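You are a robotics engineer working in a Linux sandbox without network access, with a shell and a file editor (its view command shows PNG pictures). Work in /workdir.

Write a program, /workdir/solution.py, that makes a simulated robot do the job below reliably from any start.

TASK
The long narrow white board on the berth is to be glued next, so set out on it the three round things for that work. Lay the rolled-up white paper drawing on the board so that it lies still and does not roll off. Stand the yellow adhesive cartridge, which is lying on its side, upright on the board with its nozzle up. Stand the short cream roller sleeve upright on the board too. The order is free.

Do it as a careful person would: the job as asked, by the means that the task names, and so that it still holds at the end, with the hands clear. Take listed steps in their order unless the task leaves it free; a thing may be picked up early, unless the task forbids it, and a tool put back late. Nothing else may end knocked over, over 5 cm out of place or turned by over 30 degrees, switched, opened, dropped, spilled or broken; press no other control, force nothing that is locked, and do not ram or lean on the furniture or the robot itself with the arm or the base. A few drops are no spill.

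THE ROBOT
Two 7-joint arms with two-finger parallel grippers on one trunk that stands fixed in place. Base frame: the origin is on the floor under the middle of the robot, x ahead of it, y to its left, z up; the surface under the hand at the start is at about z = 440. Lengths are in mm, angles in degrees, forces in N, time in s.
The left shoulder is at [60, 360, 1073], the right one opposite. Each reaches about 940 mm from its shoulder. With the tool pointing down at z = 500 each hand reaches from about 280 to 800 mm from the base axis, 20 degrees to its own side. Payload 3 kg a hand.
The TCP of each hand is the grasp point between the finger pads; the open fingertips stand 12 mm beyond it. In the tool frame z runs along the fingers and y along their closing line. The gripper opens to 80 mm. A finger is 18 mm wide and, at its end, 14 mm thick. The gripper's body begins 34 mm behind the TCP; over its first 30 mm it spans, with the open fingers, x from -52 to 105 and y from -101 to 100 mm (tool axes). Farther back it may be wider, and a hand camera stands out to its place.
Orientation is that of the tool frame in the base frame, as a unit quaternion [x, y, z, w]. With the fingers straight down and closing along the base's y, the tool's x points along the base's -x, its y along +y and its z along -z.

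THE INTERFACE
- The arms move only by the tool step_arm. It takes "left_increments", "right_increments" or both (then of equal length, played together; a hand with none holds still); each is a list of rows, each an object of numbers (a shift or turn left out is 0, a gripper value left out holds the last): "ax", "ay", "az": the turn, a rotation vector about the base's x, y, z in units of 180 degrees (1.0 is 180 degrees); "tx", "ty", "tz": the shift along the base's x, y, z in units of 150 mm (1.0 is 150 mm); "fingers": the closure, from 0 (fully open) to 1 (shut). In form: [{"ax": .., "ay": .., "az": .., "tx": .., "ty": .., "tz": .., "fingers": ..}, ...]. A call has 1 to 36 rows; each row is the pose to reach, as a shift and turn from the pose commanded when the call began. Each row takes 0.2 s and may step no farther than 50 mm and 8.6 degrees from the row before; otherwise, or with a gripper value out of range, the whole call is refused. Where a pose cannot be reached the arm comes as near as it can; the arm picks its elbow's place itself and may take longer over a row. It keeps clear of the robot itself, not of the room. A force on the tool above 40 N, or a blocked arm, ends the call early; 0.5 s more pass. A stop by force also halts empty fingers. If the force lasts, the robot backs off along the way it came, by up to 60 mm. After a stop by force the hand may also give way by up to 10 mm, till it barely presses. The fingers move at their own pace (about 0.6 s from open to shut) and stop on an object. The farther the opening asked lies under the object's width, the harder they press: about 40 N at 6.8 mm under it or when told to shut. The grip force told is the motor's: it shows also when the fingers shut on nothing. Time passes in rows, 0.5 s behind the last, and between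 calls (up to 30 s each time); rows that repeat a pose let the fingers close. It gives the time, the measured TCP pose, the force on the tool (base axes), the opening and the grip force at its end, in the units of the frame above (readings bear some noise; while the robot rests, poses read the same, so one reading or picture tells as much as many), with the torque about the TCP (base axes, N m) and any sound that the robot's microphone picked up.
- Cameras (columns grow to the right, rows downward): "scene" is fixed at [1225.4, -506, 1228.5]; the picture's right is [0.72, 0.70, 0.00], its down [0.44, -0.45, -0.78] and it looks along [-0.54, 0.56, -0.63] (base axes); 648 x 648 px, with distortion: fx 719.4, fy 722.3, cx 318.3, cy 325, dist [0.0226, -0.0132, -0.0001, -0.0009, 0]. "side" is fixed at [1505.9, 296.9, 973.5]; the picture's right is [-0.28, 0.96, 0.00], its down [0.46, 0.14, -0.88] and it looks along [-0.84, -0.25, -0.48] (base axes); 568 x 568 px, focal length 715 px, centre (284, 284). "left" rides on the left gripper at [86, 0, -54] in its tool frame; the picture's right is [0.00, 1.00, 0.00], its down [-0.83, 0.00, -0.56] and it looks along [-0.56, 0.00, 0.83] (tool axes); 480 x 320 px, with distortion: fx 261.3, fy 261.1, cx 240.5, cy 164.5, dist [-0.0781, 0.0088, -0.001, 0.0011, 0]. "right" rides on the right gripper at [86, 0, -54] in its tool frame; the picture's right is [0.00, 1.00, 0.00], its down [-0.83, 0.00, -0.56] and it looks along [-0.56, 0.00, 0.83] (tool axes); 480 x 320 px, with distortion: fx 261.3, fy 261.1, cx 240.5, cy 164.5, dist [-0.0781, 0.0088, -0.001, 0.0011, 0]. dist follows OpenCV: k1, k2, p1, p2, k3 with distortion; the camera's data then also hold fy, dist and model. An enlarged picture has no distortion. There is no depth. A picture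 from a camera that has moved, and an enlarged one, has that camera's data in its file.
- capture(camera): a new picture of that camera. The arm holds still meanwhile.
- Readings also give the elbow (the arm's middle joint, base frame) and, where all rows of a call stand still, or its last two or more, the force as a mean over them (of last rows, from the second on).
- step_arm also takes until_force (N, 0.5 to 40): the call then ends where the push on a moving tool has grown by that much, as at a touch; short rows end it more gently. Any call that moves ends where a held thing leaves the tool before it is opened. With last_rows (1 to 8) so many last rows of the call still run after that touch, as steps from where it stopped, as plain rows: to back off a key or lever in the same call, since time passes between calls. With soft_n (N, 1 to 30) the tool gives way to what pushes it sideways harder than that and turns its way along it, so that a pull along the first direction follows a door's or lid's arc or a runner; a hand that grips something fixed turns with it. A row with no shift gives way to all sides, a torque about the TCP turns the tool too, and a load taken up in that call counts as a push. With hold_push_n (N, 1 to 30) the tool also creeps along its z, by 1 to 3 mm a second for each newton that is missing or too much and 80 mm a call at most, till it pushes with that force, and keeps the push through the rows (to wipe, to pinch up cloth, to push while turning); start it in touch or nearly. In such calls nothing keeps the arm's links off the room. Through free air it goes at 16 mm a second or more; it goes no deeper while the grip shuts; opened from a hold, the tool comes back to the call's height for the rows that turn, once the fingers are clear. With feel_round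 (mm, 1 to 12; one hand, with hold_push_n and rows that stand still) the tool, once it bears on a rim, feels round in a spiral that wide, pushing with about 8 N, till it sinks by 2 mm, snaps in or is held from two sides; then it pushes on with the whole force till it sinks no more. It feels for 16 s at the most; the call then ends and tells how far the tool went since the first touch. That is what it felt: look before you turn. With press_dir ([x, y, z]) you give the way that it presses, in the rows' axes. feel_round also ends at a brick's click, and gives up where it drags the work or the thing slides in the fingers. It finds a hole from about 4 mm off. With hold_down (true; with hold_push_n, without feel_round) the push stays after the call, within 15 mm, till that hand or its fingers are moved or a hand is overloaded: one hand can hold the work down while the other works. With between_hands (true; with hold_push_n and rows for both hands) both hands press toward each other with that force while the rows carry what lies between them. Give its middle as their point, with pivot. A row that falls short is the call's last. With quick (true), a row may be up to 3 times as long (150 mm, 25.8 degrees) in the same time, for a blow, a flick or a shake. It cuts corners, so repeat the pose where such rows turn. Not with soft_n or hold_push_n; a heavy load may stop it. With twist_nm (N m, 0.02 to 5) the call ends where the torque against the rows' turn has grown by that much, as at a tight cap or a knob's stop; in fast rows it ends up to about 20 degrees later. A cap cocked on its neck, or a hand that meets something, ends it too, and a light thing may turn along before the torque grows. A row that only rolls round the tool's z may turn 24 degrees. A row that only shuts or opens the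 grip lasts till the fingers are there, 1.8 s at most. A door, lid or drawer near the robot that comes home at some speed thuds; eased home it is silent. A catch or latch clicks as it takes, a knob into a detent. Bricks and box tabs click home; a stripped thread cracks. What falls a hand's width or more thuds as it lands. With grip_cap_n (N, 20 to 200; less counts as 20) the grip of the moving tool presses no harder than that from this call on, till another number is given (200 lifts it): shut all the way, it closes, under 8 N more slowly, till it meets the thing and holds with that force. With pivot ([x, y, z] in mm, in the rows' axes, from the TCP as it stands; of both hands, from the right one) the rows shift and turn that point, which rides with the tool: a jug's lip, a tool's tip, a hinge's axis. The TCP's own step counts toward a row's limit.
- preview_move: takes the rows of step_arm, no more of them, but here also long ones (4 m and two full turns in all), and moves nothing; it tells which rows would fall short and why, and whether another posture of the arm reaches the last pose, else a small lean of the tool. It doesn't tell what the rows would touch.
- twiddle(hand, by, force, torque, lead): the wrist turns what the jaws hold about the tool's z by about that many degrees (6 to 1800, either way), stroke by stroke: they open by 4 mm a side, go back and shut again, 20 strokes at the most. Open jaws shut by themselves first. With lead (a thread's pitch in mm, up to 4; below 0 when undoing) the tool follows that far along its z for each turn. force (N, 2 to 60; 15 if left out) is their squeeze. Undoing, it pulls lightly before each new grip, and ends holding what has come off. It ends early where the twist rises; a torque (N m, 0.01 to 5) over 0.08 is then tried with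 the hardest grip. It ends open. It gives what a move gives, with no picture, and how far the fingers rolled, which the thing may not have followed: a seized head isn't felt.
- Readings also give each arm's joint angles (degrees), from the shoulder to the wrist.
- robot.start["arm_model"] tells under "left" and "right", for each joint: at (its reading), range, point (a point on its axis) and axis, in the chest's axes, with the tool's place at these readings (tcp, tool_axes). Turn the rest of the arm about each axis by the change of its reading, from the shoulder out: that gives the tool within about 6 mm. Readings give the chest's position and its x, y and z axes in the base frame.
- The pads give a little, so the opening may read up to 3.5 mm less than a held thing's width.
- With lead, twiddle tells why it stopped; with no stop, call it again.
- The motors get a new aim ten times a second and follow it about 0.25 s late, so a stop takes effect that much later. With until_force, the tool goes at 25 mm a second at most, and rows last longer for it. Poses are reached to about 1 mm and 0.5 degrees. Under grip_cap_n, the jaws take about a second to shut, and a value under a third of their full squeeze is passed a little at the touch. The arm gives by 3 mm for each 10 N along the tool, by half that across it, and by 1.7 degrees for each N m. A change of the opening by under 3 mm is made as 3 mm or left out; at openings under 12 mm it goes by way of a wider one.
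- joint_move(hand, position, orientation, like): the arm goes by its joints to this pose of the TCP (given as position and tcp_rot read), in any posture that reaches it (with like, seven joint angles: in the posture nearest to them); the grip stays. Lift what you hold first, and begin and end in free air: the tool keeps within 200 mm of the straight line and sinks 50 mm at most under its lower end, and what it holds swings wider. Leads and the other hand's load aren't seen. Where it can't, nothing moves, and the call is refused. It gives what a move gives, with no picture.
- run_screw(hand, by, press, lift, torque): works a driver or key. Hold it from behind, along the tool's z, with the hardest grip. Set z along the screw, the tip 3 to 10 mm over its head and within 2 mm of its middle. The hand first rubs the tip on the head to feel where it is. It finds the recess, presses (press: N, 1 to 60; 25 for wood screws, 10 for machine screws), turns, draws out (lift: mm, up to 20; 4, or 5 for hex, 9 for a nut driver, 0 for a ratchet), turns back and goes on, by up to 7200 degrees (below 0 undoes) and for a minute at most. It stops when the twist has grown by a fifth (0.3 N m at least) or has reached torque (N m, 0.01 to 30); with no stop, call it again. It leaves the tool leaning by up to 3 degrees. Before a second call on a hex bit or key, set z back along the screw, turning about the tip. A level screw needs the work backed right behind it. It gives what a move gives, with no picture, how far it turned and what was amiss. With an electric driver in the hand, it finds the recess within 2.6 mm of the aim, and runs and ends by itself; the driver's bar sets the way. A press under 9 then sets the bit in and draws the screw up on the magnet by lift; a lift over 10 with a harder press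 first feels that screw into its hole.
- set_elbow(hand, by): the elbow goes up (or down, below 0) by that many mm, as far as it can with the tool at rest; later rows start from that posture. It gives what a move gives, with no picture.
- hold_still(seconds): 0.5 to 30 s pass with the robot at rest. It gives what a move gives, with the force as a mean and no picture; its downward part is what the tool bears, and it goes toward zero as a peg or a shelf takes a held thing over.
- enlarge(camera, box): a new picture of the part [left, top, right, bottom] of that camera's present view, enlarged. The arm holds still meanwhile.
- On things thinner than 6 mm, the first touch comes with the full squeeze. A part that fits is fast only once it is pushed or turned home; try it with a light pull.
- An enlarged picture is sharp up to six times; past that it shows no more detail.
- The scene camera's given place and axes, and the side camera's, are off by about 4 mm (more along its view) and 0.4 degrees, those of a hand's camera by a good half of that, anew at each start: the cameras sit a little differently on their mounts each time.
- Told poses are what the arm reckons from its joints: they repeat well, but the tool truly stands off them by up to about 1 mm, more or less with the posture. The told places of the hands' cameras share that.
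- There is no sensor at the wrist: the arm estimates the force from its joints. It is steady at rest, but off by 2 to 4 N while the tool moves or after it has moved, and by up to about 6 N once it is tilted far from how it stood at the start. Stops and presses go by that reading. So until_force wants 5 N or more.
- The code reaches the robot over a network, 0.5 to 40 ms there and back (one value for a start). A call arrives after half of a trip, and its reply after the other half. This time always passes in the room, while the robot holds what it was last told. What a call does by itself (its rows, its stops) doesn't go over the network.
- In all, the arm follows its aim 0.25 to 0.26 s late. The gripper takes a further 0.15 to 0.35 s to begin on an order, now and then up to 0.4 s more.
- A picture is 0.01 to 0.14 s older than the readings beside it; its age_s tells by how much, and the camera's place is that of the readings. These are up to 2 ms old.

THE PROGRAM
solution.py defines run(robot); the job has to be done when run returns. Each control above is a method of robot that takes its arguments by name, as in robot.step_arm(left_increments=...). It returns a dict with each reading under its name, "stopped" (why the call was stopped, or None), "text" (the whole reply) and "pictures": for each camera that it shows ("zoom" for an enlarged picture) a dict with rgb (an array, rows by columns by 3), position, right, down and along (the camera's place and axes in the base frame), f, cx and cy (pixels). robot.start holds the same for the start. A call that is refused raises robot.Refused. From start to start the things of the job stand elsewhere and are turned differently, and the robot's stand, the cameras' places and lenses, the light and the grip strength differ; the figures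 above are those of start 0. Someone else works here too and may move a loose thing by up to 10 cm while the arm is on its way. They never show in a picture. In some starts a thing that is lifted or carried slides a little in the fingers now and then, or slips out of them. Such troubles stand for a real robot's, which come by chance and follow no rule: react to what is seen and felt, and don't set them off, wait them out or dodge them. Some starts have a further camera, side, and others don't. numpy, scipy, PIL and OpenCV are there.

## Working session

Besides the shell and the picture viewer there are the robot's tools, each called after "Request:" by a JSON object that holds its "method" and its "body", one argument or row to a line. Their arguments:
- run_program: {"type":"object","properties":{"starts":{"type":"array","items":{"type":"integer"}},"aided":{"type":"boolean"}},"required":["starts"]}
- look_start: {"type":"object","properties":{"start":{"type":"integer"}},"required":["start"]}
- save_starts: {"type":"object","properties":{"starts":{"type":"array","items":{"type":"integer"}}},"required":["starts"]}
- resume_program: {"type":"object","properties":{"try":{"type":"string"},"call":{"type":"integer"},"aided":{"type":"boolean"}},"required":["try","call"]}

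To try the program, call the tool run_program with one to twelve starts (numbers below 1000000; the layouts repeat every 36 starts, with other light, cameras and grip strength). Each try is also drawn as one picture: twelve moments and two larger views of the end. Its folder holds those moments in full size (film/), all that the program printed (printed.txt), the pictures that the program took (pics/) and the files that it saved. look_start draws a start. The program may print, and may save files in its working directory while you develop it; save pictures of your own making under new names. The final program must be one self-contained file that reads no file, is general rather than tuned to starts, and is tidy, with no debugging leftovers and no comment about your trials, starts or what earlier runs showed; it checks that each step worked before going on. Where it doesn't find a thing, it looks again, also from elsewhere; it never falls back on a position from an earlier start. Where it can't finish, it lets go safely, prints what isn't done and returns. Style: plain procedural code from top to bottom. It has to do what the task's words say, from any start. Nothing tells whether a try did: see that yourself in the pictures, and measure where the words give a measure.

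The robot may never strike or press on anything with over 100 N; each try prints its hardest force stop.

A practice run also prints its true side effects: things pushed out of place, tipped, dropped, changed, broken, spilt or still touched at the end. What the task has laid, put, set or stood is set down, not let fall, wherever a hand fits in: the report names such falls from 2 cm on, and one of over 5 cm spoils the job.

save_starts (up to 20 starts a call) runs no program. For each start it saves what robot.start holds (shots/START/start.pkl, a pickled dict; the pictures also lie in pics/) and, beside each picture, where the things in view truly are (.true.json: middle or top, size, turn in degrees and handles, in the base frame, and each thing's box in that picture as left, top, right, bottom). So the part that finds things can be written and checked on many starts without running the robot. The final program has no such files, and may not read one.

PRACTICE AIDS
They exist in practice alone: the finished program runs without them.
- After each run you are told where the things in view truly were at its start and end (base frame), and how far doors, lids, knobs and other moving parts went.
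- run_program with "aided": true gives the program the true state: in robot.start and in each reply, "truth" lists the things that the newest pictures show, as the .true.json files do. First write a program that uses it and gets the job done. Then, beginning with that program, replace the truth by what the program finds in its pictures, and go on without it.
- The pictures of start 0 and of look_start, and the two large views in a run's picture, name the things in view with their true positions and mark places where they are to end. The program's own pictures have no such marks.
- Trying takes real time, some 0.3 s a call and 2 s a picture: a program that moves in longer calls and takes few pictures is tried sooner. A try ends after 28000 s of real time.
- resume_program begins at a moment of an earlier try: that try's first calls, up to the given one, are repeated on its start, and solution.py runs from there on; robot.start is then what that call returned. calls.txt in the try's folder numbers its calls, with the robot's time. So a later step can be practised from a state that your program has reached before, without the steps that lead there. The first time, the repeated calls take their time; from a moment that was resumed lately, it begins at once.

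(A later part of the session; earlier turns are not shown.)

```bash
cd /workdir && cat src/d_plan.py
```

```text
# ---------------------------------------------------------------- planning
# A hold is where a thing's centre and axis lie in the tool frame.

SPOTS = np.arange(-390.0, 391.0, 10.0)           # places along the board's middle line
RETREAT = 70.0                                   # how far the open hand draws back
LIFT = 40.0                                      # height at which carrying begins and ends


def strain(arm, joints, error):
    margin = np.minimum(joints - arm['range'][:, 0], arm['range'][:, 1] - joints).min(axis=-1)
    return 1.5 * lack(margin, np.radians(10)) + 0.5 * joints[:, 2] ** 2 + np.minimum(error / 3, 5) ** 2


def settle(arm, joints, places, frames):
    _, tool, _, axes = forward(arm, joints)
    joints[:, 6] += dot(turn_between(tool, frames), axes[:, 6])
    for _ in range(14):
        joints, error = joint_step(arm, joints, places, frames)
        joints[:, :6] = np.clip(joints[:, :6], *arm['range'][:6].T)
    middle = arm['range'][6].mean()
    joints[:, 6] = middle + (joints[:, 6] - middle + np.pi) % (2 * np.pi) - np.pi
    return joints, strain(arm, joints, error)


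def reach(arm, joints, places, frames):
    """Joint angles for poses and their strain, found from the given angles or else with the wrist aimed first."""
    found, cost = settle(arm, joints + np.zeros((len(places), 7)), places, frames)
    stuck = np.nonzero(cost > 0.2)[0]
    if len(stuck):
        aimed, aims = (joints + np.zeros((len(places), 7)))[stuck], frames[stuck, :, 2]
        forearm, hinge = np.swapaxes(forward(arm, aimed)[3][:, 4:6], 0, 1)
        wanted = np.cross(forearm, aims)
        aimed[:, 4] += np.arctan2(dot(np.cross(hinge, wanted), forearm), dot(hinge, wanted))
        aimed[:, 4] = (aimed[:, 4] + np.pi) % (2 * np.pi) - np.pi
        aimed[:, 5] = np.arccos(np.clip(dot(forearm, aims), -1, 1))
        aimed, other = settle(arm, aimed, places[stuck], frames[stuck])
        better = other + 0.1 < cost[stuck]
        found[stuck[better]], cost[stuck[better]] = aimed[better], other[better] + 0.1
    return found, cost


def arm_cost(job, hand, joints):
    centres, radii = arm_balls(job['arms'][hand], joints)
    return (crowding(job, hand, centres[:, :5], radii[:5])
            + 4 * lack((ground_gap(job['board'], centres) - radii).min(axis=-1), 30))


def pose_cost(job, hand, places, frames, shifts, name=None):
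    """Cost of tool poses at a thing, together with the poses at these shifts from them."""
    balls = np.vstack([PALM_BALLS, finger_balls(open_for(name))])
    leeway = np.where(np.arange(len(balls)) < len(PALM_BALLS), 0.0, 9.0) - balls[:, 3]
    cost, joints = np.zeros(len(places)), np.tile(joints_of(job, hand), (len(places), 1))
    for shift in shifts:
        live = cost < 6
        centres = place_balls(balls, (places + shift)[live], frames[live])
        cost[live] = np.maximum(cost[live], crowding(job, hand, centres, balls[:, 3], name)
                                + 30 * lack((ground_gap(job['board'], centres) + leeway).min(axis=-1), 12))
    cost[cost >= 6] = np.inf
    for shift in shifts[::max(len(shifts) - 1, 1)]:
        live = cost < 8
        if live.any():
            joints[live], strained = reach(job['arms'][hand], joints[live], (places + shift)[live], frames[live])
            cost[live] += 0.7 * (strained + arm_cost(job, hand, joints[live]))
    return cost


def open_for(name):
    return 80.0 if name is None else 2 * SHAPES[name]['radius'] + 22


def thing_balls(name, centres, axes):
    radius, half = SHAPES[name]['radius'], SHAPES[name]['half']
    stations = np.linspace(0.7 * radius - half, half - 0.7 * radius, int(1.6 * half / radius) + 1)
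    return centres[..., None, :] + stations[:, None] * axes[..., None, :], np.full(len(stations), radius + 1)


def possible_holds(name):
    """Centres, axes and costs of the holds that leave the palm clear of the thing."""
    offsets = dict(roll=np.arange(-80, 81, 20), sleeve=[-30, 0, 30], cartridge=[-10, -3, 5])[name]
    angle, offset = (part.ravel() for part in np.meshgrid(np.radians(np.arange(0, 360, 10)), offsets))
    axes = np.stack([np.sin(angle), 0 * angle, np.cos(angle)], axis=1)
    centres = 2 * UP - offset[:, None] * axes
    gaps = thing_gap(dict(name=name, centre=centres[:, None], axis=axes[:, None]), PALM_BALLS[:, :3]) - PALM_BALLS[:, 3]
    cost = dict(roll=0.7 * (offset / 100) ** 2 + 2 * axes[:, 2] ** 2,
                sleeve=0.5 * (1 + np.sign(offset) * axes[:, 2]) + 0.3 * axes[:, 0] ** 2,
                cartridge=((offset + 3) / 20) ** 2 + 4 * axes[:, 2] ** 2 + 0.4 * (axes[:, 0] < 0))[name]
    good = (gaps.min(axis=1) > 7) & (cost < 1.2)
    return centres[good], axes[good], cost[good]


def axis_frames(axes, sideways):
    sideways = unit(sideways - dot(sideways, axes)[..., None] * axes)
    axes = axes + 0 * sideways
    return np.stack([np.cross(sideways, axes), sideways, axes], axis=-1)


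def tool_frames(hold_axes, axis, standing):
    """For each hold, the sensible tool frames all round a thing's axis: hold numbers and frames."""
    first = np.array([1.0, 0.0, 0.0]) if standing else unit(np.cross(UP, axis))
    spins = np.radians(np.arange(0, 360, 10))[:, None]
    around = axis_frames(axis, np.cos(spins) * first + np.sin(spins) * np.cross(axis, first))
    frames = around @ np.swapaxes(axis_frames(hold_axes, np.array([0.0, 1.0, 0.0])), 1, 2)[:, None]
    sensible = (frames[..., 2, 2] < (0.35 if standing else -0.6)) & (np.abs(frames[..., 2, 1]) < 0.4)
    return np.nonzero(sensible)[0], frames[sensible]


def pickings(job, hand, name, holds):
    """The ways to take a thing where it is: hold numbers, places, frames and costs."""
    pose = job['things'][name]
    index, frames = tool_frames(holds[1], pose['axis'], pose['standing'])
    places = pose['centre'] - np.einsum('nij,nj->ni', frames, holds[0][index])
    back = -frames[:, :, 2]
    cost = pose_cost(job, hand, places, frames, [130 * back, LIFT * UP, 60 * back, 0.0], name)
    return index, places, frames, cost + holds[2][index] + 0.4 * (1 - back[:, 2]) + frames[:, 2, 1] ** 2


def goal_centres(job, name, spots):
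    shape = SHAPES[name]
    height = shape['half'] if shape['stands'] else shape['radius']
    return job['board']['centre'] + np.multiply.outer(spots, job['board']['axis']) + height * UP


def placings(job, hand, name, holds):
    """The ways to set a held thing on the board: hold and spot numbers, axes, hovers, places, frames and costs.

    The hover is the shift from which the thing comes down; it lies farther back where the cord hangs low.
    """
    shape, along = SHAPES[name], job['board']['axis']
    goals = goal_centres(job, name, SPOTS)
    hovers = LIFT * UP - np.outer([0, 35, 70], along)
    tight = np.array([crowding(job, hand, *thing_balls(name, goals + hover, UP if shape['stands'] else along), name)
                      for hover in [*hovers, 6 * UP]])
    hover = hovers[np.argmin(tight[:3] + [[0.0], [0.05], [0.1]], axis=0)]
    behind_cord = np.minimum.accumulate(grid_gap(job['cord grid'], goals * [1, 1, 0] + (BOARD_Z + 80) * UP)) < 45
    spot_cost = np.maximum(tight[:3].min(axis=0), tight[3]) + behind_cord * (2.5 if shape['stands'] else 0.6)
    near = np.nonzero((np.linalg.norm(goals - job['arms'][hand]['point'][1], axis=1) < 1000) & (spot_cost < 6)
                      & (np.abs(SPOTS) + footprint(name) < BOARD_LENGTH / 2 - 8))[0]
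    near = near[spot_cost[near] < spot_cost[near].min(initial=6) + 3.0]
    ways = []
    for axis in [UP] if shape['stands'] else [along, -along]:
        index, frames = tool_frames(holds[1], axis, shape['stands'])
        spot, which = (part.ravel() for part in np.meshgrid(near, np.arange(len(index))))
        ways.append((index[which], spot, np.tile(axis, (len(spot), 1)), frames[which]))
    index, spot, axes, frames = (np.concatenate(part) for part in zip(*ways))
    places = goals[spot] - np.einsum('nij,nj->ni', frames, holds[0][index])
    cost = pose_cost(job, hand, places, frames, [-RETREAT * frames[:, :, 2], hover[spot], 0.0], name)
    return index, spot, axes, hover[spot], places, frames, cost + spot_cost[spot] + 2 * frames[:, 2, 1] ** 2


def footprint(name):
    return SHAPES[name]['radius' if SHAPES[name]['stands'] else 'half']


def spacing_costs(job, name):
    """For each spot of a thing: the least cost of fitting the other two on the board as well."""
    total, grids = 0.0, {}
    for axis, other in enumerate(SHAPES):
        form = [-1 if i == axis else 1 for i in range(3)]
        if other != name and is_set_out(job, other):
            spots, cost = np.array([on_board(job['board'], job['things'][other]['centre'])[0]]), np.zeros(1)
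        else:
            spots, cost = SPOTS, np.minimum(job['prospects'].get(other, 0 * SPOTS), 20) * (other != name)
            cost = cost + 2 * lack(BOARD_LENGTH / 2 - np.abs(SPOTS) - footprint(other), 25)
        total, grids[other] = total + cost.reshape(form), spots.reshape(form)
    for one, other, wanted in (('roll', 'sleeve', 38), ('roll', 'cartridge', 38), ('sleeve', 'cartridge', 55)):
        total = total + 5 * lack(np.abs(grids[one] - grids[other]) - footprint(one) - footprint(other), wanted)
    return total.min(axis=tuple(axis for axis, other in enumerate(SHAPES) if other != name))


def weigh_up(job, name):
    """For each hand: its pickings, and the cost of each hold at each spot. It also notes the thing's prospects."""
    holds, choices, prospect = possible_holds(name), {}, np.full(len(SPOTS), np.inf)
    for hand in HANDS:
        index, places, frames, cost = pickings(job, hand, name, holds)
        for place, frame in job['failed grasps']:
            cost += 2 * ((np.linalg.norm(places - place, axis=1) < 25) & (dot(frames[:, :, 0], frame[:, 0]) > 0.8))
        easiest = np.argsort(cost)
        easiest = easiest[np.sort(np.unique(index[easiest], return_index=True)[1])][:30]
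        easiest = easiest[cost[easiest] < min(cost.min(), prospect.min(), 6) + 2]
        table = np.full((len(holds[0]), len(SPOTS)), np.inf)
        if len(easiest):
            which, spot, *_, turned, effort = placings(job, hand, name, [part[index[easiest]] for part in holds])
            if len(which):
                effort += 0.15 * np.linalg.norm(turn_between(frames[easiest][which], turned), axis=1)
                np.minimum.at(table, (index[easiest][which], spot), effort)
            prospect = np.minimum(prospect, (cost[easiest, None] + table[index[easiest]]).min(axis=0))
        choices[hand] = index, places, frames, cost, table
    job['prospects'][name] = prospect
    return holds, choices


def unlike_best(job, hand, frames, cost):
    """Numbers and costs of up to three good poses that differ in turn; less turning from now is better."""
    chosen = []
    if len(cost):
        cost = cost + 0.08 * np.linalg.norm(turn_between(pose_of(job, hand)[1], frames), axis=1)
    while len(chosen) < 3 and cost.min(initial=np.inf) < 10:
        best = np.argmin(cost)
        chosen.append((best, cost[best]))
        cost[np.linalg.norm(turn_between(frames[best], frames), axis=1) < 0.5] = np.inf
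    return chosen


def choose_grasps(job, name):
    """A few goals, the best first, for taking a thing so that it can also be set out."""
    holds, choices = weigh_up(job, name)
    spacing, goals = spacing_costs(job, name), []
    for hand, (index, places, frames, cost, table) in choices.items():
        later = (table + spacing - spacing.min()).min(axis=1)
        goals += [dict(hand=hand, place=places[i], frame=frames[i], hover=-130 * frames[i, :, 2], cost=total,
                       hemmed_in=cost[i] > 3.5, hold=dict(name=name, centre=holds[0][index[i]], axis=holds[1][index[i]]))
                  for i, total in unlike_best(job, hand, frames, cost + later[index])]
    return sorted(goals, key=lambda goal: goal['cost'])


def choose_placings(job, hand):
    """A few goals, the best first, for setting out what the hand holds."""
    hold, name = job['held'], job['held']['name']
    _, spot, axes, hovers, places, frames, cost = placings(job, hand, name, (hold['centre'][None], hold['axis'][None]))
    spacing = spacing_costs(job, name)
    return [dict(hand=hand, place=places[i], frame=frames[i], hover=hovers[i], cost=total,
                 axis=axes[i], centre=goal_centres(job, name, SPOTS[spot[i]]))
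            for i, total in unlike_best(job, hand, frames, cost + (spacing - spacing.min())[spot])]


def aligned(hold, centre, axis, frame):
    """The tool pose nearest to a frame at which a hold lies at this centre and along this axis."""
    frame = Rotation.align_vectors([axis], [frame @ hold['axis']])[0].as_matrix() @ frame
    return centre - frame @ hold['centre'], frame


def plan_route(job, goal):
    """Places, frames and cost of a way in three legs to a goal's hover, from where the arm can reach the goal."""
    hand, hold, place, frame = goal['hand'], job['held'], goal['place'] + goal['hover'], goal['frame']
    arm, joints, (start_place, start_frame) = job['arms'][hand], joints_of(job, hand), pose_of(job, hand)
    end_joints = reach(arm, joints, place[None], frame[None])[0][0]
    balls = np.vstack([PALM_BALLS, finger_balls(opening_of(job, hand))])
    if hold:
        middles, radii = thing_balls(hold['name'], hold['centre'], hold['axis'])
        balls = np.vstack([balls, np.c_[middles, radii + 0.08 * np.linalg.norm(middles, axis=1)]])      # it may droop
    shares = np.linspace(0, 1, 90)[:, None]
    swing = forward(arm, joints + shares * (end_joints - joints))[1]
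    swing = turn(shares * turn_between(swing[-1], frame) + (1 - shares) * turn_between(swing[0], start_frame)) @ swing
    span = np.linalg.norm(place - start_place) + 100 * np.abs(end_joints - joints).max()
    steps = int(np.clip(span / 80, 3, 8))
    weights = np.array([np.interp(np.arange(4 * steps + 1), [0, steps, 3 * steps, 4 * steps], one) for one in np.eye(4)]).T

    def course(rows):
        """A row holds the two corners, as shifts from the straight line, and the share of the turn made at each."""
        corners = np.tile(np.c_[start_place + np.outer([0, 0.25, 0.75, 1], place - start_place), [0, 0.25, 0.75, 1]],
                          (len(rows), 1, 1))
        corners[:, 1:3] += rows.reshape(-1, 2, 4)
        points = weights @ corners
        return points[..., :3], swing[np.round(np.clip(points[..., 3], 0, 1) * (len(swing) - 1)).astype(int)]

    def cost(rows):
        places, frames = course(rows)
        tracked, strained = [np.tile(joints, (len(rows), 1))], 0.0
        for step_place, step_frame in [*zip(np.swapaxes(places, 0, 1), np.swapaxes(frames, 0, 1)),
                                       (place - goal['hover'] / 2, frame), (goal['place'], frame)][1:]:
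            moved = tracked[-1]
            for _ in range(3):
                moved, error = joint_step(arm, moved, step_place, step_frame)
                moved = np.clip(moved, *arm['range'].T)
            tracked.append(moved)
            strained = np.maximum(strained, 0.4 * strain(arm, moved, error / 3))
        centres = place_balls(balls, places, frames)
        low = (ground_gap(job['board'], centres) - balls[:, 3]).min(axis=-1)
        tight = (crowding(job, hand, centres, balls[:, 3]) + 4 * lack(low, 32)
                 + arm_cost(job, hand, np.stack(tracked[:-2], axis=1).reshape(-1, 7)).reshape(len(rows), -1))
        length = np.linalg.norm(np.diff(places, axis=1), axis=2).sum(axis=1)
        height = low.mean(axis=1) / 400 if hold else 0.1 * lack(low, 150).mean(axis=1)
        return (tight.max(axis=1) + 2 * tight.mean(axis=1) + strained + length / 1500 + height
                + 0.1 * np.abs(rows[:, 3::4]).sum(axis=1))

    size = min(0.3 * span + 15, 130)
    row, value = minimise(cost, [0, 0, 0.3 * size, 0] * 2, [size, size, size, 0.2] * 2, rounds=9, count=112)
    places, frames = course(row[None])
    return places[0], frames[0], value
```

```bash
cd /workdir && cat src/e_act.py
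```

```text
# ---------------------------------------------------------------- moving

LOOKOUT = dict(left=np.array([380.0, 300.0, 830.0]), right=np.array([420.0, -120.0, 820.0]))
REST = dict(left=np.array([370.0, 330.0, 1000.0]), right=np.array([420.0, -140.0, 950.0]))


def send(job, hand, places, frames, opening=None, **options):
    """One call of step_arm through these poses; True if nothing stopped it."""
    place, frame = pose_of(job, hand)
    steps = np.hstack([(places - place) / 150, turn_between(frame, frames) / np.pi])
    fingers = {} if opening is None else {'fingers': float(1 - opening / 80)}
    rows = [dict(zip(('tx', 'ty', 'tz', 'ax', 'ay', 'az'), map(float, step)), **fingers) for step in steps]
    try:
        job['reading'] = job['robot'].step_arm(**{hand + '_increments': rows}, **options)
    except job['robot'].Refused:
        return False
    return not job['reading']['stopped']


def follow(job, hand, places, frames, pace=30.0, **options):
    """Go from the present pose through these ones in rows of a given length; True on arrival."""
    place, frame = pose_of(job, hand)
    places, frames = np.vstack([place, places]), np.concatenate([frame[None], frames])
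    turns = turn_between(frames[:-1], frames[1:])
    efforts = np.maximum(np.linalg.norm(np.diff(places, axis=0), axis=1) / pace,
                         np.degrees(np.linalg.norm(turns, axis=1)) / min(pace / 4, 7.0)) + 1e-6
    marks = np.r_[0, np.cumsum(efforts)]
    times = np.linspace(0, marks[-1], int(marks[-1]) + 2)[1:]
    leg = np.clip(np.searchsorted(marks, times) - 1, 0, len(turns) - 1)
    share = ((times - marks[leg]) / efforts[leg])[:, None]
    places, frames = places[leg] + share * (places[leg + 1] - places[leg]), turn(share * turns[leg]) @ frames[leg]
    for part in np.array_split(np.arange(len(times)), len(times) // 25 + 1):
        if not send(job, hand, places[part], frames[part], **options):
            return False
        place, frame = pose_of(job, hand)
        if (np.linalg.norm(place - places[part[-1]]) > 8
                or np.linalg.norm(turn_between(frame, frames[part[-1]])) > np.radians(3)):
            return False
    return True


def move(job, hand, place, frame, pace=20.0, **options):
    return follow(job, hand, place[None], frame[None], pace, **options)


def shift(job, hand, by, pace=20.0, **options):
    place, frame = pose_of(job, hand)
    return move(job, hand, place + by, frame, pace, **options)


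def set_fingers(job, hand, opening, **options):
    place, frame = pose_of(job, hand)
    send(job, hand, np.tile(place, (3, 1)), np.tile(frame, (3, 1, 1)), opening, **options)


def wait(job, seconds):
    job['reading'] = job['robot'].hold_still(seconds=seconds)


def travel(job, goals, **options):
    """Go by the best route to the hover of one of these goals; gives that goal, or None."""
    best = None
    for goal in goals:
        if best is None or goal['cost'] + 1.2 < best[0]:
            places, frames, cost = plan_route(job, goal)
            if cost < 8 and (best is None or goal['cost'] + cost < best[0]):
                best = goal['cost'] + cost, goal, places, frames
    if best is None:
        return None
    _, goal, places, frames = best
    return goal if follow(job, goal['hand'], places[1:], frames[1:], 22.0 if job['held'] else 32.0, **options) else None


def park(job, hand):
    if np.linalg.norm(pose_of(job, hand)[0] - REST[hand]) > 20:
        travel(job, [dict(hand=hand, place=REST[hand], frame=tool_frame(0, 12), hover=0.0, cost=0.0)])


# ---------------------------------------------------------------- looking

def take_views(job, *hands, fixed=True):
    """New pictures from these hands' cameras and from the fixed ones."""
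    cameras = [camera for camera in job['robot'].start['pictures'] if camera not in HANDS and fixed]
    return [make_view(job, camera, job['robot'].capture(camera=camera)['pictures'][camera])
            for camera in [*hands, *cameras]]


def look_at(job, point):
    """Aim a hand's camera at a point, from over the known part of the berth; gives the new views."""
    anchors = [pose['centre'] for pose in job['things'].values()] + [board_end(job), job['board']['centre']]
    frames = np.array([tool_frame(yaw, lean) for yaw in range(-90, 91, 30) for lean in range(-15, 46, 15)])
    goals = []
    for hand in HANDS:
        spots = [np.r_[(LOOKOUT[hand] + share * (anchor - LOOKOUT[hand]))[:2], height]
                 for anchor in anchors for share in (0.0, 0.4, 0.8) for height in (760, 820)]
        places, turned = np.repeat(spots, len(frames), axis=0), np.tile(frames, (len(spots), 1, 1))
        sight = point - places - turned @ [86, 0, -54]
        cost = (8 * (1 - dot(unit(sight), turned @ unit(np.array([-0.42, 0, 0.9]))))
                + (np.linalg.norm(sight, axis=1) / 500) ** 2
                + 0.1 * np.linalg.norm(turn_between(tool_frame(0, 10), turned), axis=1))
        near = np.argsort(cost)[:200]
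        cost = cost[near] + pose_cost(job, hand, places[near], turned[near], [0.0])
        best = near[np.argmin(cost)]
        goals.append(dict(hand=hand, place=places[best], frame=turned[best], hover=0.0, cost=cost.min()))
    goal = min(goals, key=lambda goal: goal['cost'])
    park(job, HANDS[goal['hand'] == 'right'])
    travel(job, [goal])
    return take_views(job, goal['hand'], fixed=False)


def board_end(job):
    """A point of the board close to its end at the robot."""
    return job['board']['centre'] - 0.45 * BOARD_LENGTH * job['board']['axis']


def locate(job, name, views):
    """Bring what is known of a thing up to date with new views; gives its pose if they show it.

    It is likeliest where it was. If it should show there but doesn't, it is marked as lost.
    """
    known, found = job['things'].get(name), search(job, views, name)
    if known:
        found.append(refine(job, views, name, known['standing'], known['row']))

    def merit(pose):
        if not known:
            return pose['match']
        stayed = not known['lost'] and not has_moved(known, pose, 20)
        return pose['match'] + 0.1 * stayed - 0.1 * ramp(np.linalg.norm(pose['centre'] - known['centre']), 150, 300)

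    best = max(found, key=merit, default=None)
    if best is None or merit(best) < SURE:
        if known and match(views, name, known['centre'][None], known['axis'][None], prior=0.8)[0] < 0.5:
            job['things'][name] = dict(known, lost=True)
        return None
    row = best['row']
    if name == 'sleeve' and known and not best['standing']:      # its ends look alike; the top fell outward
        if dot(best['axis'], best['centre'] - known['centre'] if known['standing'] else known['axis']) < 0:
            row = row * [1, 1, 1, -1] + [0, 0, np.pi, 0]
    job['things'][name] = refine(job, views, name, best['standing'], row, 3.0)
    return job['things'][name]


def locate_board(job, views):
    """Find the board, or find it anew if it fits these views clearly better elsewhere; True if so."""
    known, least = job.get('board'), 0.45
    if known:
        least = max(least, match(views, 'board', known['centre'][None], known['axis'][None])[0] + 0.08)
    found = [pose for pose in search(job, views, 'board') if pose['match'] > least]
    if found:
        job['board'] = max(found, key=lambda pose: pose['match'])
    return bool(found)


def is_known(job, name):
    return name in job['things'] and not job['things'][name]['lost']


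def has_moved(before, after, limit):
    slant = np.linalg.norm(np.cross(before['axis'], after['axis']))
    return max(np.linalg.norm(after['centre'] - before['centre']), slant * SHAPES[after['name']]['half']) > limit


def take_stock(job, views):
    """Fit the board and the things afresh to these views; False if they show no board."""
    earlier = job.pop('board', None)
    if not locate_board(job, views):
        job['board'] = earlier
        return False
    job['things'] = {}
    for name in SHAPES:
        locate(job, name, views)
    return True


def survey(job):
    """Draw the hands back, find everything roughly, and then look closer; False if there is no board."""
    views = [make_view(job, hand, job['robot'].start['pictures'][hand]) for hand in HANDS]
    for lean in (5, 30, -20):
        for hand in reversed(HANDS):
            move(job, hand, LOOKOUT[hand], tool_frame(0, lean + 15 * (hand == 'right')), 25.0)
        views += take_views(job, *HANDS)
        if take_stock(job, views):
            break
    else:
        return False
    map_room(job, views[2:])
    views = [view for view in views[2:] if view['camera'] in HANDS] + look_at(job, board_end(job))
    if job['things']:
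        views += look_at(job, np.mean([pose['centre'] for pose in job['things'].values()], axis=0))
    fixed = take_views(job)
    take_stock(job, views + fixed)
    for view in fixed:
        job['camera shifts'][view['camera']] = camera_shift(job, view)
        view['position'] += job['camera shifts'][view['camera']]
    take_stock(job, views + fixed)
    map_room(job, views + fixed)
    return True


def look_for(job, name):
    """Look for a thing round the place where it was last, further and further off, until it shows."""
    board, views = job['board'], take_views(job, *HANDS)
    near = job['things'][name]['centre'] if name in job['things'] else (board_end(job) + board['centre']) / 2
    across = np.cross(UP, board['axis'])
    for along, side in ((0, 0), (0, -1), (0, 1), (-1, -0.5), (1, -0.5), (-1, -1.5), (1, -1.5), (1, 1)):
        if locate(job, name, views):
            return True
        views += look_at(job, np.r_[(near + 220 * (along * board['axis'] + side * across))[:2], BERTH_Z])
    return locate(job, name, views) is not None


def is_set_out(job, name):
    pose, shape = job['things'].get(name), SHAPES[name]
    if not is_known(job, name) or pose['standing'] != shape['stands']:
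        return False
    ends = pose['centre'] + np.outer([-1, 1], pose['axis']) * shape['half'] * (not shape['stands'])
    along, across = on_board(job['board'], ends)
    return bool(np.abs(along).max() < BOARD_LENGTH / 2 - shape['radius'] * shape['stands']
                and np.abs(across).max() < BOARD_WIDTH / 2 - shape['radius'])


def fit_hold(job, hand):
    """Look how the heavy cartridge lies between the pads, where it can have swung and slid.

    The light things need no look: they right themselves when they are set down.
    """
    if job['held']['name'] != 'cartridge':
        return
    hold, (place, frame), (view,) = job['held'], pose_of(job, hand), take_views(job, hand, fixed=False)

    def holds(rows):
        swung = turn(rows[:, :1] * [0, 1, 0])
        axes = swung @ hold['axis']
        return swung @ hold['centre'] + rows[:, 1:2] * axes + rows[:, 2:3] * np.cross([0, 1, 0], axes), axes

    def agreement(rows, reach):
        centres, axes = holds(rows)
        return held_match(view, place + (centres + rows[:, 3:] * [0, 1, 0]) @ frame.T, axes @ frame.T, reach)

    row = np.zeros(4)
    for reach, spread in ((5.0, [0.2, 12, 4, 1.5]), (2.5, [0.06, 4, 3, 1.5]), (1.0, [0.03, 2, 1.5, 0.7])):
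        row, _ = minimise(lambda rows: np.abs(rows) @ [0.2, 0.002, 0.006, 0.004] - agreement(rows, reach), row, spread)
    if agreement(row[None], 1.0)[0] > 0.65:
        centres, axes = holds(row[None])
        job['held'] = dict(name=hold['name'], centre=centres[0], axis=axes[0])


# ---------------------------------------------------------------- picking up and setting down

def still_holds(job, hand):
    least, most = HELD_WIDTH[job['held']['name']]
    if job['reading'][hand + '_grip_force'] < 3:
        wait(job, 0.8)
    return least < opening_of(job, hand) < most and job['reading'][hand + '_grip_force'] >= 3


def held_pose(job, hand):
    place, frame = pose_of(job, hand)
    return place + frame @ job['held']['centre'], frame @ job['held']['axis']


def let_go(job, hand, lost):
    """Note where the thing is left, open by a little so that it settles, open further and draw the hand back."""
    name, (centre, axis) = job['held']['name'], held_pose(job, hand)
    row = np.r_[centre[:2], np.arctan2(axis[1], axis[0]), 0.0]
    job['things'][name] = dict(resting_pose(job, name, SHAPES[name]['stands'] and axis[2] > 0.9, row), lost=lost)
    job['held'] = None
    if not lost:
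        set_fingers(job, hand, 2 * SHAPES[name]['radius'] + 5)
    set_fingers(job, hand, max(open_for(name), min(opening_of(job, hand) + 6, 80)))
    shift(job, hand, -RETREAT * pose_of(job, hand)[1][:, 2], 12.0)


def close_in(job, goals):
    """Bring the open hand up to a thing, looking at it twice on the way; gives the goal as corrected, or None."""
    hand, name = goals[0]['hand'], goals[0]['hold']['name']
    park(job, HANDS[hand == 'right'])
    goal = travel(job, [goal for goal in goals if goal['hand'] == hand], opening=open_for(name))
    if goal is None:
        job['failed grasps'].append((goals[0]['place'], goals[0]['frame']))
        return None
    hold, place, frame = goal['hold'], goal['place'], goal['frame']
    for back, limit in ((130, 22), (60, 12)):
        expected = job['things'][name]
        if back < 130:
            move(job, hand, place - back * frame[:, 2], frame, 12.0)
        pose = locate(job, name, take_views(job, hand, fixed=False)) or job['things'][name]
        if pose['lost'] or pose['standing'] != expected['standing'] or has_moved(expected, pose, limit):
            job['failed grasps'] += [(place, frame)] * pose['lost']
            shift(job, hand, (back - 130) * frame[:, 2])
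            return None
        hold = dict(hold, axis=hold['axis'] * np.sign(dot(pose['axis'], frame @ hold['axis'])))
        place, frame = aligned(hold, pose['centre'], pose['axis'], frame)
    return dict(goal, hold=hold, place=place, frame=frame)


def pick_up(job, grasps):
    """Take a thing by one of these grasps; gives the hand that holds it, or None."""
    grasp = close_in(job, grasps)
    if grasp is None:
        return None
    hand, place, frame, name = grasp['hand'], grasp['place'], grasp['frame'], grasp['hold']['name']
    if not follow(job, hand, place - np.outer([50, 0], frame[:, 2]), np.array([frame, frame]), 5.0, until_force=7):
        move(job, hand, place, frame, 5.0, until_force=5)
    if np.linalg.norm(pose_of(job, hand)[0] - place) < 6:
        set_fingers(job, hand, 0.0, grip_cap_n=SQUEEZE[name])
        job['held'] = grasp['hold']
        if still_holds(job, hand):
            del job['things'][name]
            return hand
        job['held'] = None
        set_fingers(job, hand, max(open_for(name), min(opening_of(job, hand) + 6, 80)))
    job['failed grasps'].append((place, frame))
    move(job, hand, place - 110 * frame[:, 2], frame, 12.0)
    return None


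def nudge(job, name):
    """Roll a lying thing out of a tight place: stroke over its top till the fingertips drop behind it, then push."""
    pose, radius = job['things'][name], SHAPES[name]['radius']
    across = unit(np.cross(UP, pose['axis']))
    beside = pose['centre'] + np.outer([-1, 1], across)[:, None] * np.array([[30], [60], [90]])
    room = np.minimum.reduce([grid_gap(job['clutter grid'], beside), ground_gap(job['board'], beside + 12 * UP)]
                             + [thing_gap(other, beside) for other in job['things'].values() if other is not pose])
    way = across * np.sign(room[1].sum() - room[0].sum() + 1e-6)
    lean = turn(np.radians(20) * np.cross(UP, way))
    place, goals = pose['centre'] + lean @ ((radius + 12) * UP - 6 * way), []
    for hand in HANDS:
        for frame in lean @ axis_frames(-UP, np.array([pose['axis'], -pose['axis']])):
            hover = -130 * frame[:, 2]
            goals.append(dict(hand=hand, place=place, frame=frame, hover=hover,
                              cost=pose_cost(job, hand, place[None], frame[None], [hover, 70 * way - radius * UP, -radius * UP], name)[0],
                              hold=dict(name=name, centre=(pose['centre'] - place) @ frame, axis=pose['axis'] @ frame)))
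    goals = sorted((goal for goal in goals if goal['cost'] < 8), key=lambda goal: goal['cost'])
    goal = goals and close_in(job, goals)
    if not goal:
        return
    hand, place, frame = goal['hand'], goal['place'], goal['frame']
    for _ in range(4):
        move(job, hand, place + 10 * UP, frame, 5.0, until_force=7)
        move(job, hand, place - radius * UP, frame, 2.5, until_force=5)
        behind = pose_of(job, hand)[0][2] < place[2] - 8
        if behind:
            shift(job, hand, 70 * way, 3.0, until_force=20)
        else:
            shift(job, hand, 2.5 * frame[:, 2], 2.5)
            shift(job, hand, 14 * (way + lean @ way), 3.0)
        shift(job, hand, (60 if behind else 14) * UP, 8.0)
        if behind:
            break
    shift(job, hand, -RETREAT * frame[:, 2])


def shed_cord(job, hand, caught, way):
    """Strip a caught cord off the roll: point that end down at the plug and draw the roll away till the cord is taut.

    The way is low and veers outward, so that the cord drops about where it lay. False if there is no room for it.
    """
    (place, frame), (centre, axis) = pose_of(job, hand), held_pose(job, hand)
    axis = axis * np.sign(dot(caught - place, axis) + 1e-6)
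    beyond, toward = SHAPES['roll']['half'] - dot(caught - centre, axis), unit(axis * [1, 1, 0])
    yaw = np.arctan2(np.cross(way, toward)[2], -dot(way, toward))
    shares, drawn = np.minimum(np.arange(1, 15)[:, None] / 8, 1), np.maximum(np.arange(-7, 7)[:, None] / 6, 0)
    ways = []
    for miss, tilt, veer, climb in itertools.product(np.minimum([0.15, 0.5, 0.9], abs(yaw)), (0.5, 0.75),
                                                     (0.0, 0.15, 0.3), (0.1, 0.3, 0.6, 0.9)):
        tipping = np.minimum(2 * shares, 1) * (tilt + np.arcsin(axis[2])) * np.cross(UP, toward)
        turns = turn(shares * (yaw - np.sign(yaw) * miss) * UP) @ turn(tipping)
        drawing = np.cos(climb) * unit(way + veer * job['board']['axis']) + np.sin(climb) * UP
        path = caught + np.minimum(3 * shares, 1) * (beyond * np.sin(tilt) + 20) * UP + drawn * (beyond + 190) * drawing
        places, frames = path + turns @ (place - caught), turns @ frame
        balls, radii = thing_balls('roll', path + turns @ (centre - caught), turns @ axis)
        cost = (pose_cost(job, hand, places, frames, [0.0], 'roll') + crowding(job, hand, balls, radii)
                + 3 * lack((ground_gap(job['board'], balls) - radii).min(axis=1), 20) * (drawn[:, 0] > 0))
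        ways.append((cost.mean() + 0.5 * cost[3:].max() + miss + 0.3 * tilt + climb - veer, places, frames))
    cost, places, frames = min(ways, key=lambda way: way[0])
    if cost == np.inf:
        return False
    follow(job, hand, places, frames, 14.0)
    wait(job, 1.0)
    return True


def touch_down(job, hand, place, frame):
    """Lower the held thing until it bears, at about the given pose; True if it does."""
    for _ in range(3):
        before = pose_of(job, hand)[0][2]
        if move(job, hand, place - 14 * UP, frame, 2.5, until_force=5) or not still_holds(job, hand):
            return False
        height = pose_of(job, hand)[0][2]
        if height < place[2] + 2 or before - height < 1.5:
            break
    return True


def put_down(job, hand):
    """Carry the held thing to the board and lower it there by touch; True once it rests as it should."""
    goal, doubt = None, HOLD_DOUBT[job['held']['name']]
    for _ in range(7):
        if not still_holds(job, hand):
            return False
        fit_hold(job, hand)
        if goal:
            place, frame = aligned(job['held'], goal['centre'], goal['axis'], goal['frame'])
            change = max(np.linalg.norm(place - goal['place']), 90 * np.linalg.norm(turn_between(frame, goal['frame'])))
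        if not goal or change > 18 or locate_board(job, take_views(job)):
            goals = choose_placings(job, hand)
            if not goals:
                return False
            goal = travel(job, goals)
            continue
        way_in = place + np.array([goal['hover'], goal['hover'] * [1, 1, 0] + (doubt + 2) * UP, (doubt + 2) * UP])
        if follow(job, hand, way_in[1:], np.array([frame] * 2), 8.0) and touch_down(job, hand, place, frame):
            fit_hold(job, hand)
            centre, axis = held_pose(job, hand)
            if dot(axis, goal['axis']) > np.cos(np.radians(5)) and centre[2] < goal['centre'][2] + doubt:
                return True
        if still_holds(job, hand):
            follow(job, hand, way_in[::-1], np.array([frame] * 3), 8.0)
    return False


def set_out(job, name, attempt):
    """One attempt at a thing; afterwards the hand is empty and the things have been looked at."""
    grasps = choose_grasps(job, name)
    if not job['things'][name]['standing'] and (not grasps or grasps[0]['hemmed_in'] and attempt % 3):
        nudge(job, name)
        return check_things(job)
    hand = grasps and pick_up(job, grasps)
    if not hand:
        return check_things(job)
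    crossing = name == 'roll' and cord_crossing(job, *held_pose(job, hand))
    if not (crossing and shed_cord(job, hand, *crossing)):
        shift(job, hand, LIFT * UP, 8.0)
    rests = put_down(job, hand)
    if not rests and still_holds(job, hand):
        rests = not shift(job, hand, -250 * UP, 5.0, until_force=7) and still_holds(job, hand)
    let_go(job, hand, lost=not rests)
    return check_things(job)


def check_things(job):
    """Let things come to rest, then see where the board and each of them is."""
    wait(job, 1.5)
    views = take_views(job, *HANDS)
    locate_board(job, views)
    for name in SHAPES:
        locate(job, name, views)


def run(robot):
    job = {'robot': robot, 'reading': robot.start, 'arms': {hand: read_arm(robot.start, hand) for hand in HANDS},
           'held': None, 'things': {}, 'prospects': {}, 'failed grasps': [], 'camera shifts': {}}
    if not survey(job):
        print('Not done: the board was not found, so nothing is set out.')
        return
    for name in job['things']:
        weigh_up(job, name)
    attempts, checked = dict.fromkeys(SHAPES, 0), False
    while True:
        waiting = [name for name in SHAPES if not is_set_out(job, name) and attempts[name] < 10]
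        if waiting:
            name, checked = waiting[0], False
            attempts[name] += 1
            if not (is_known(job, name) or look_for(job, name)):
                attempts[name] += 4
            elif not is_set_out(job, name):
                set_out(job, name, attempts[name])
        elif checked:
            break
        else:
            for hand in HANDS:
                park(job, hand)
            check_things(job)
            checked = True
    missing = [name for name in SHAPES if not is_set_out(job, name)]
    print('Not done: ' + ', '.join(missing) + ' not set out on the board.' if missing else 'All three are set out.')
```

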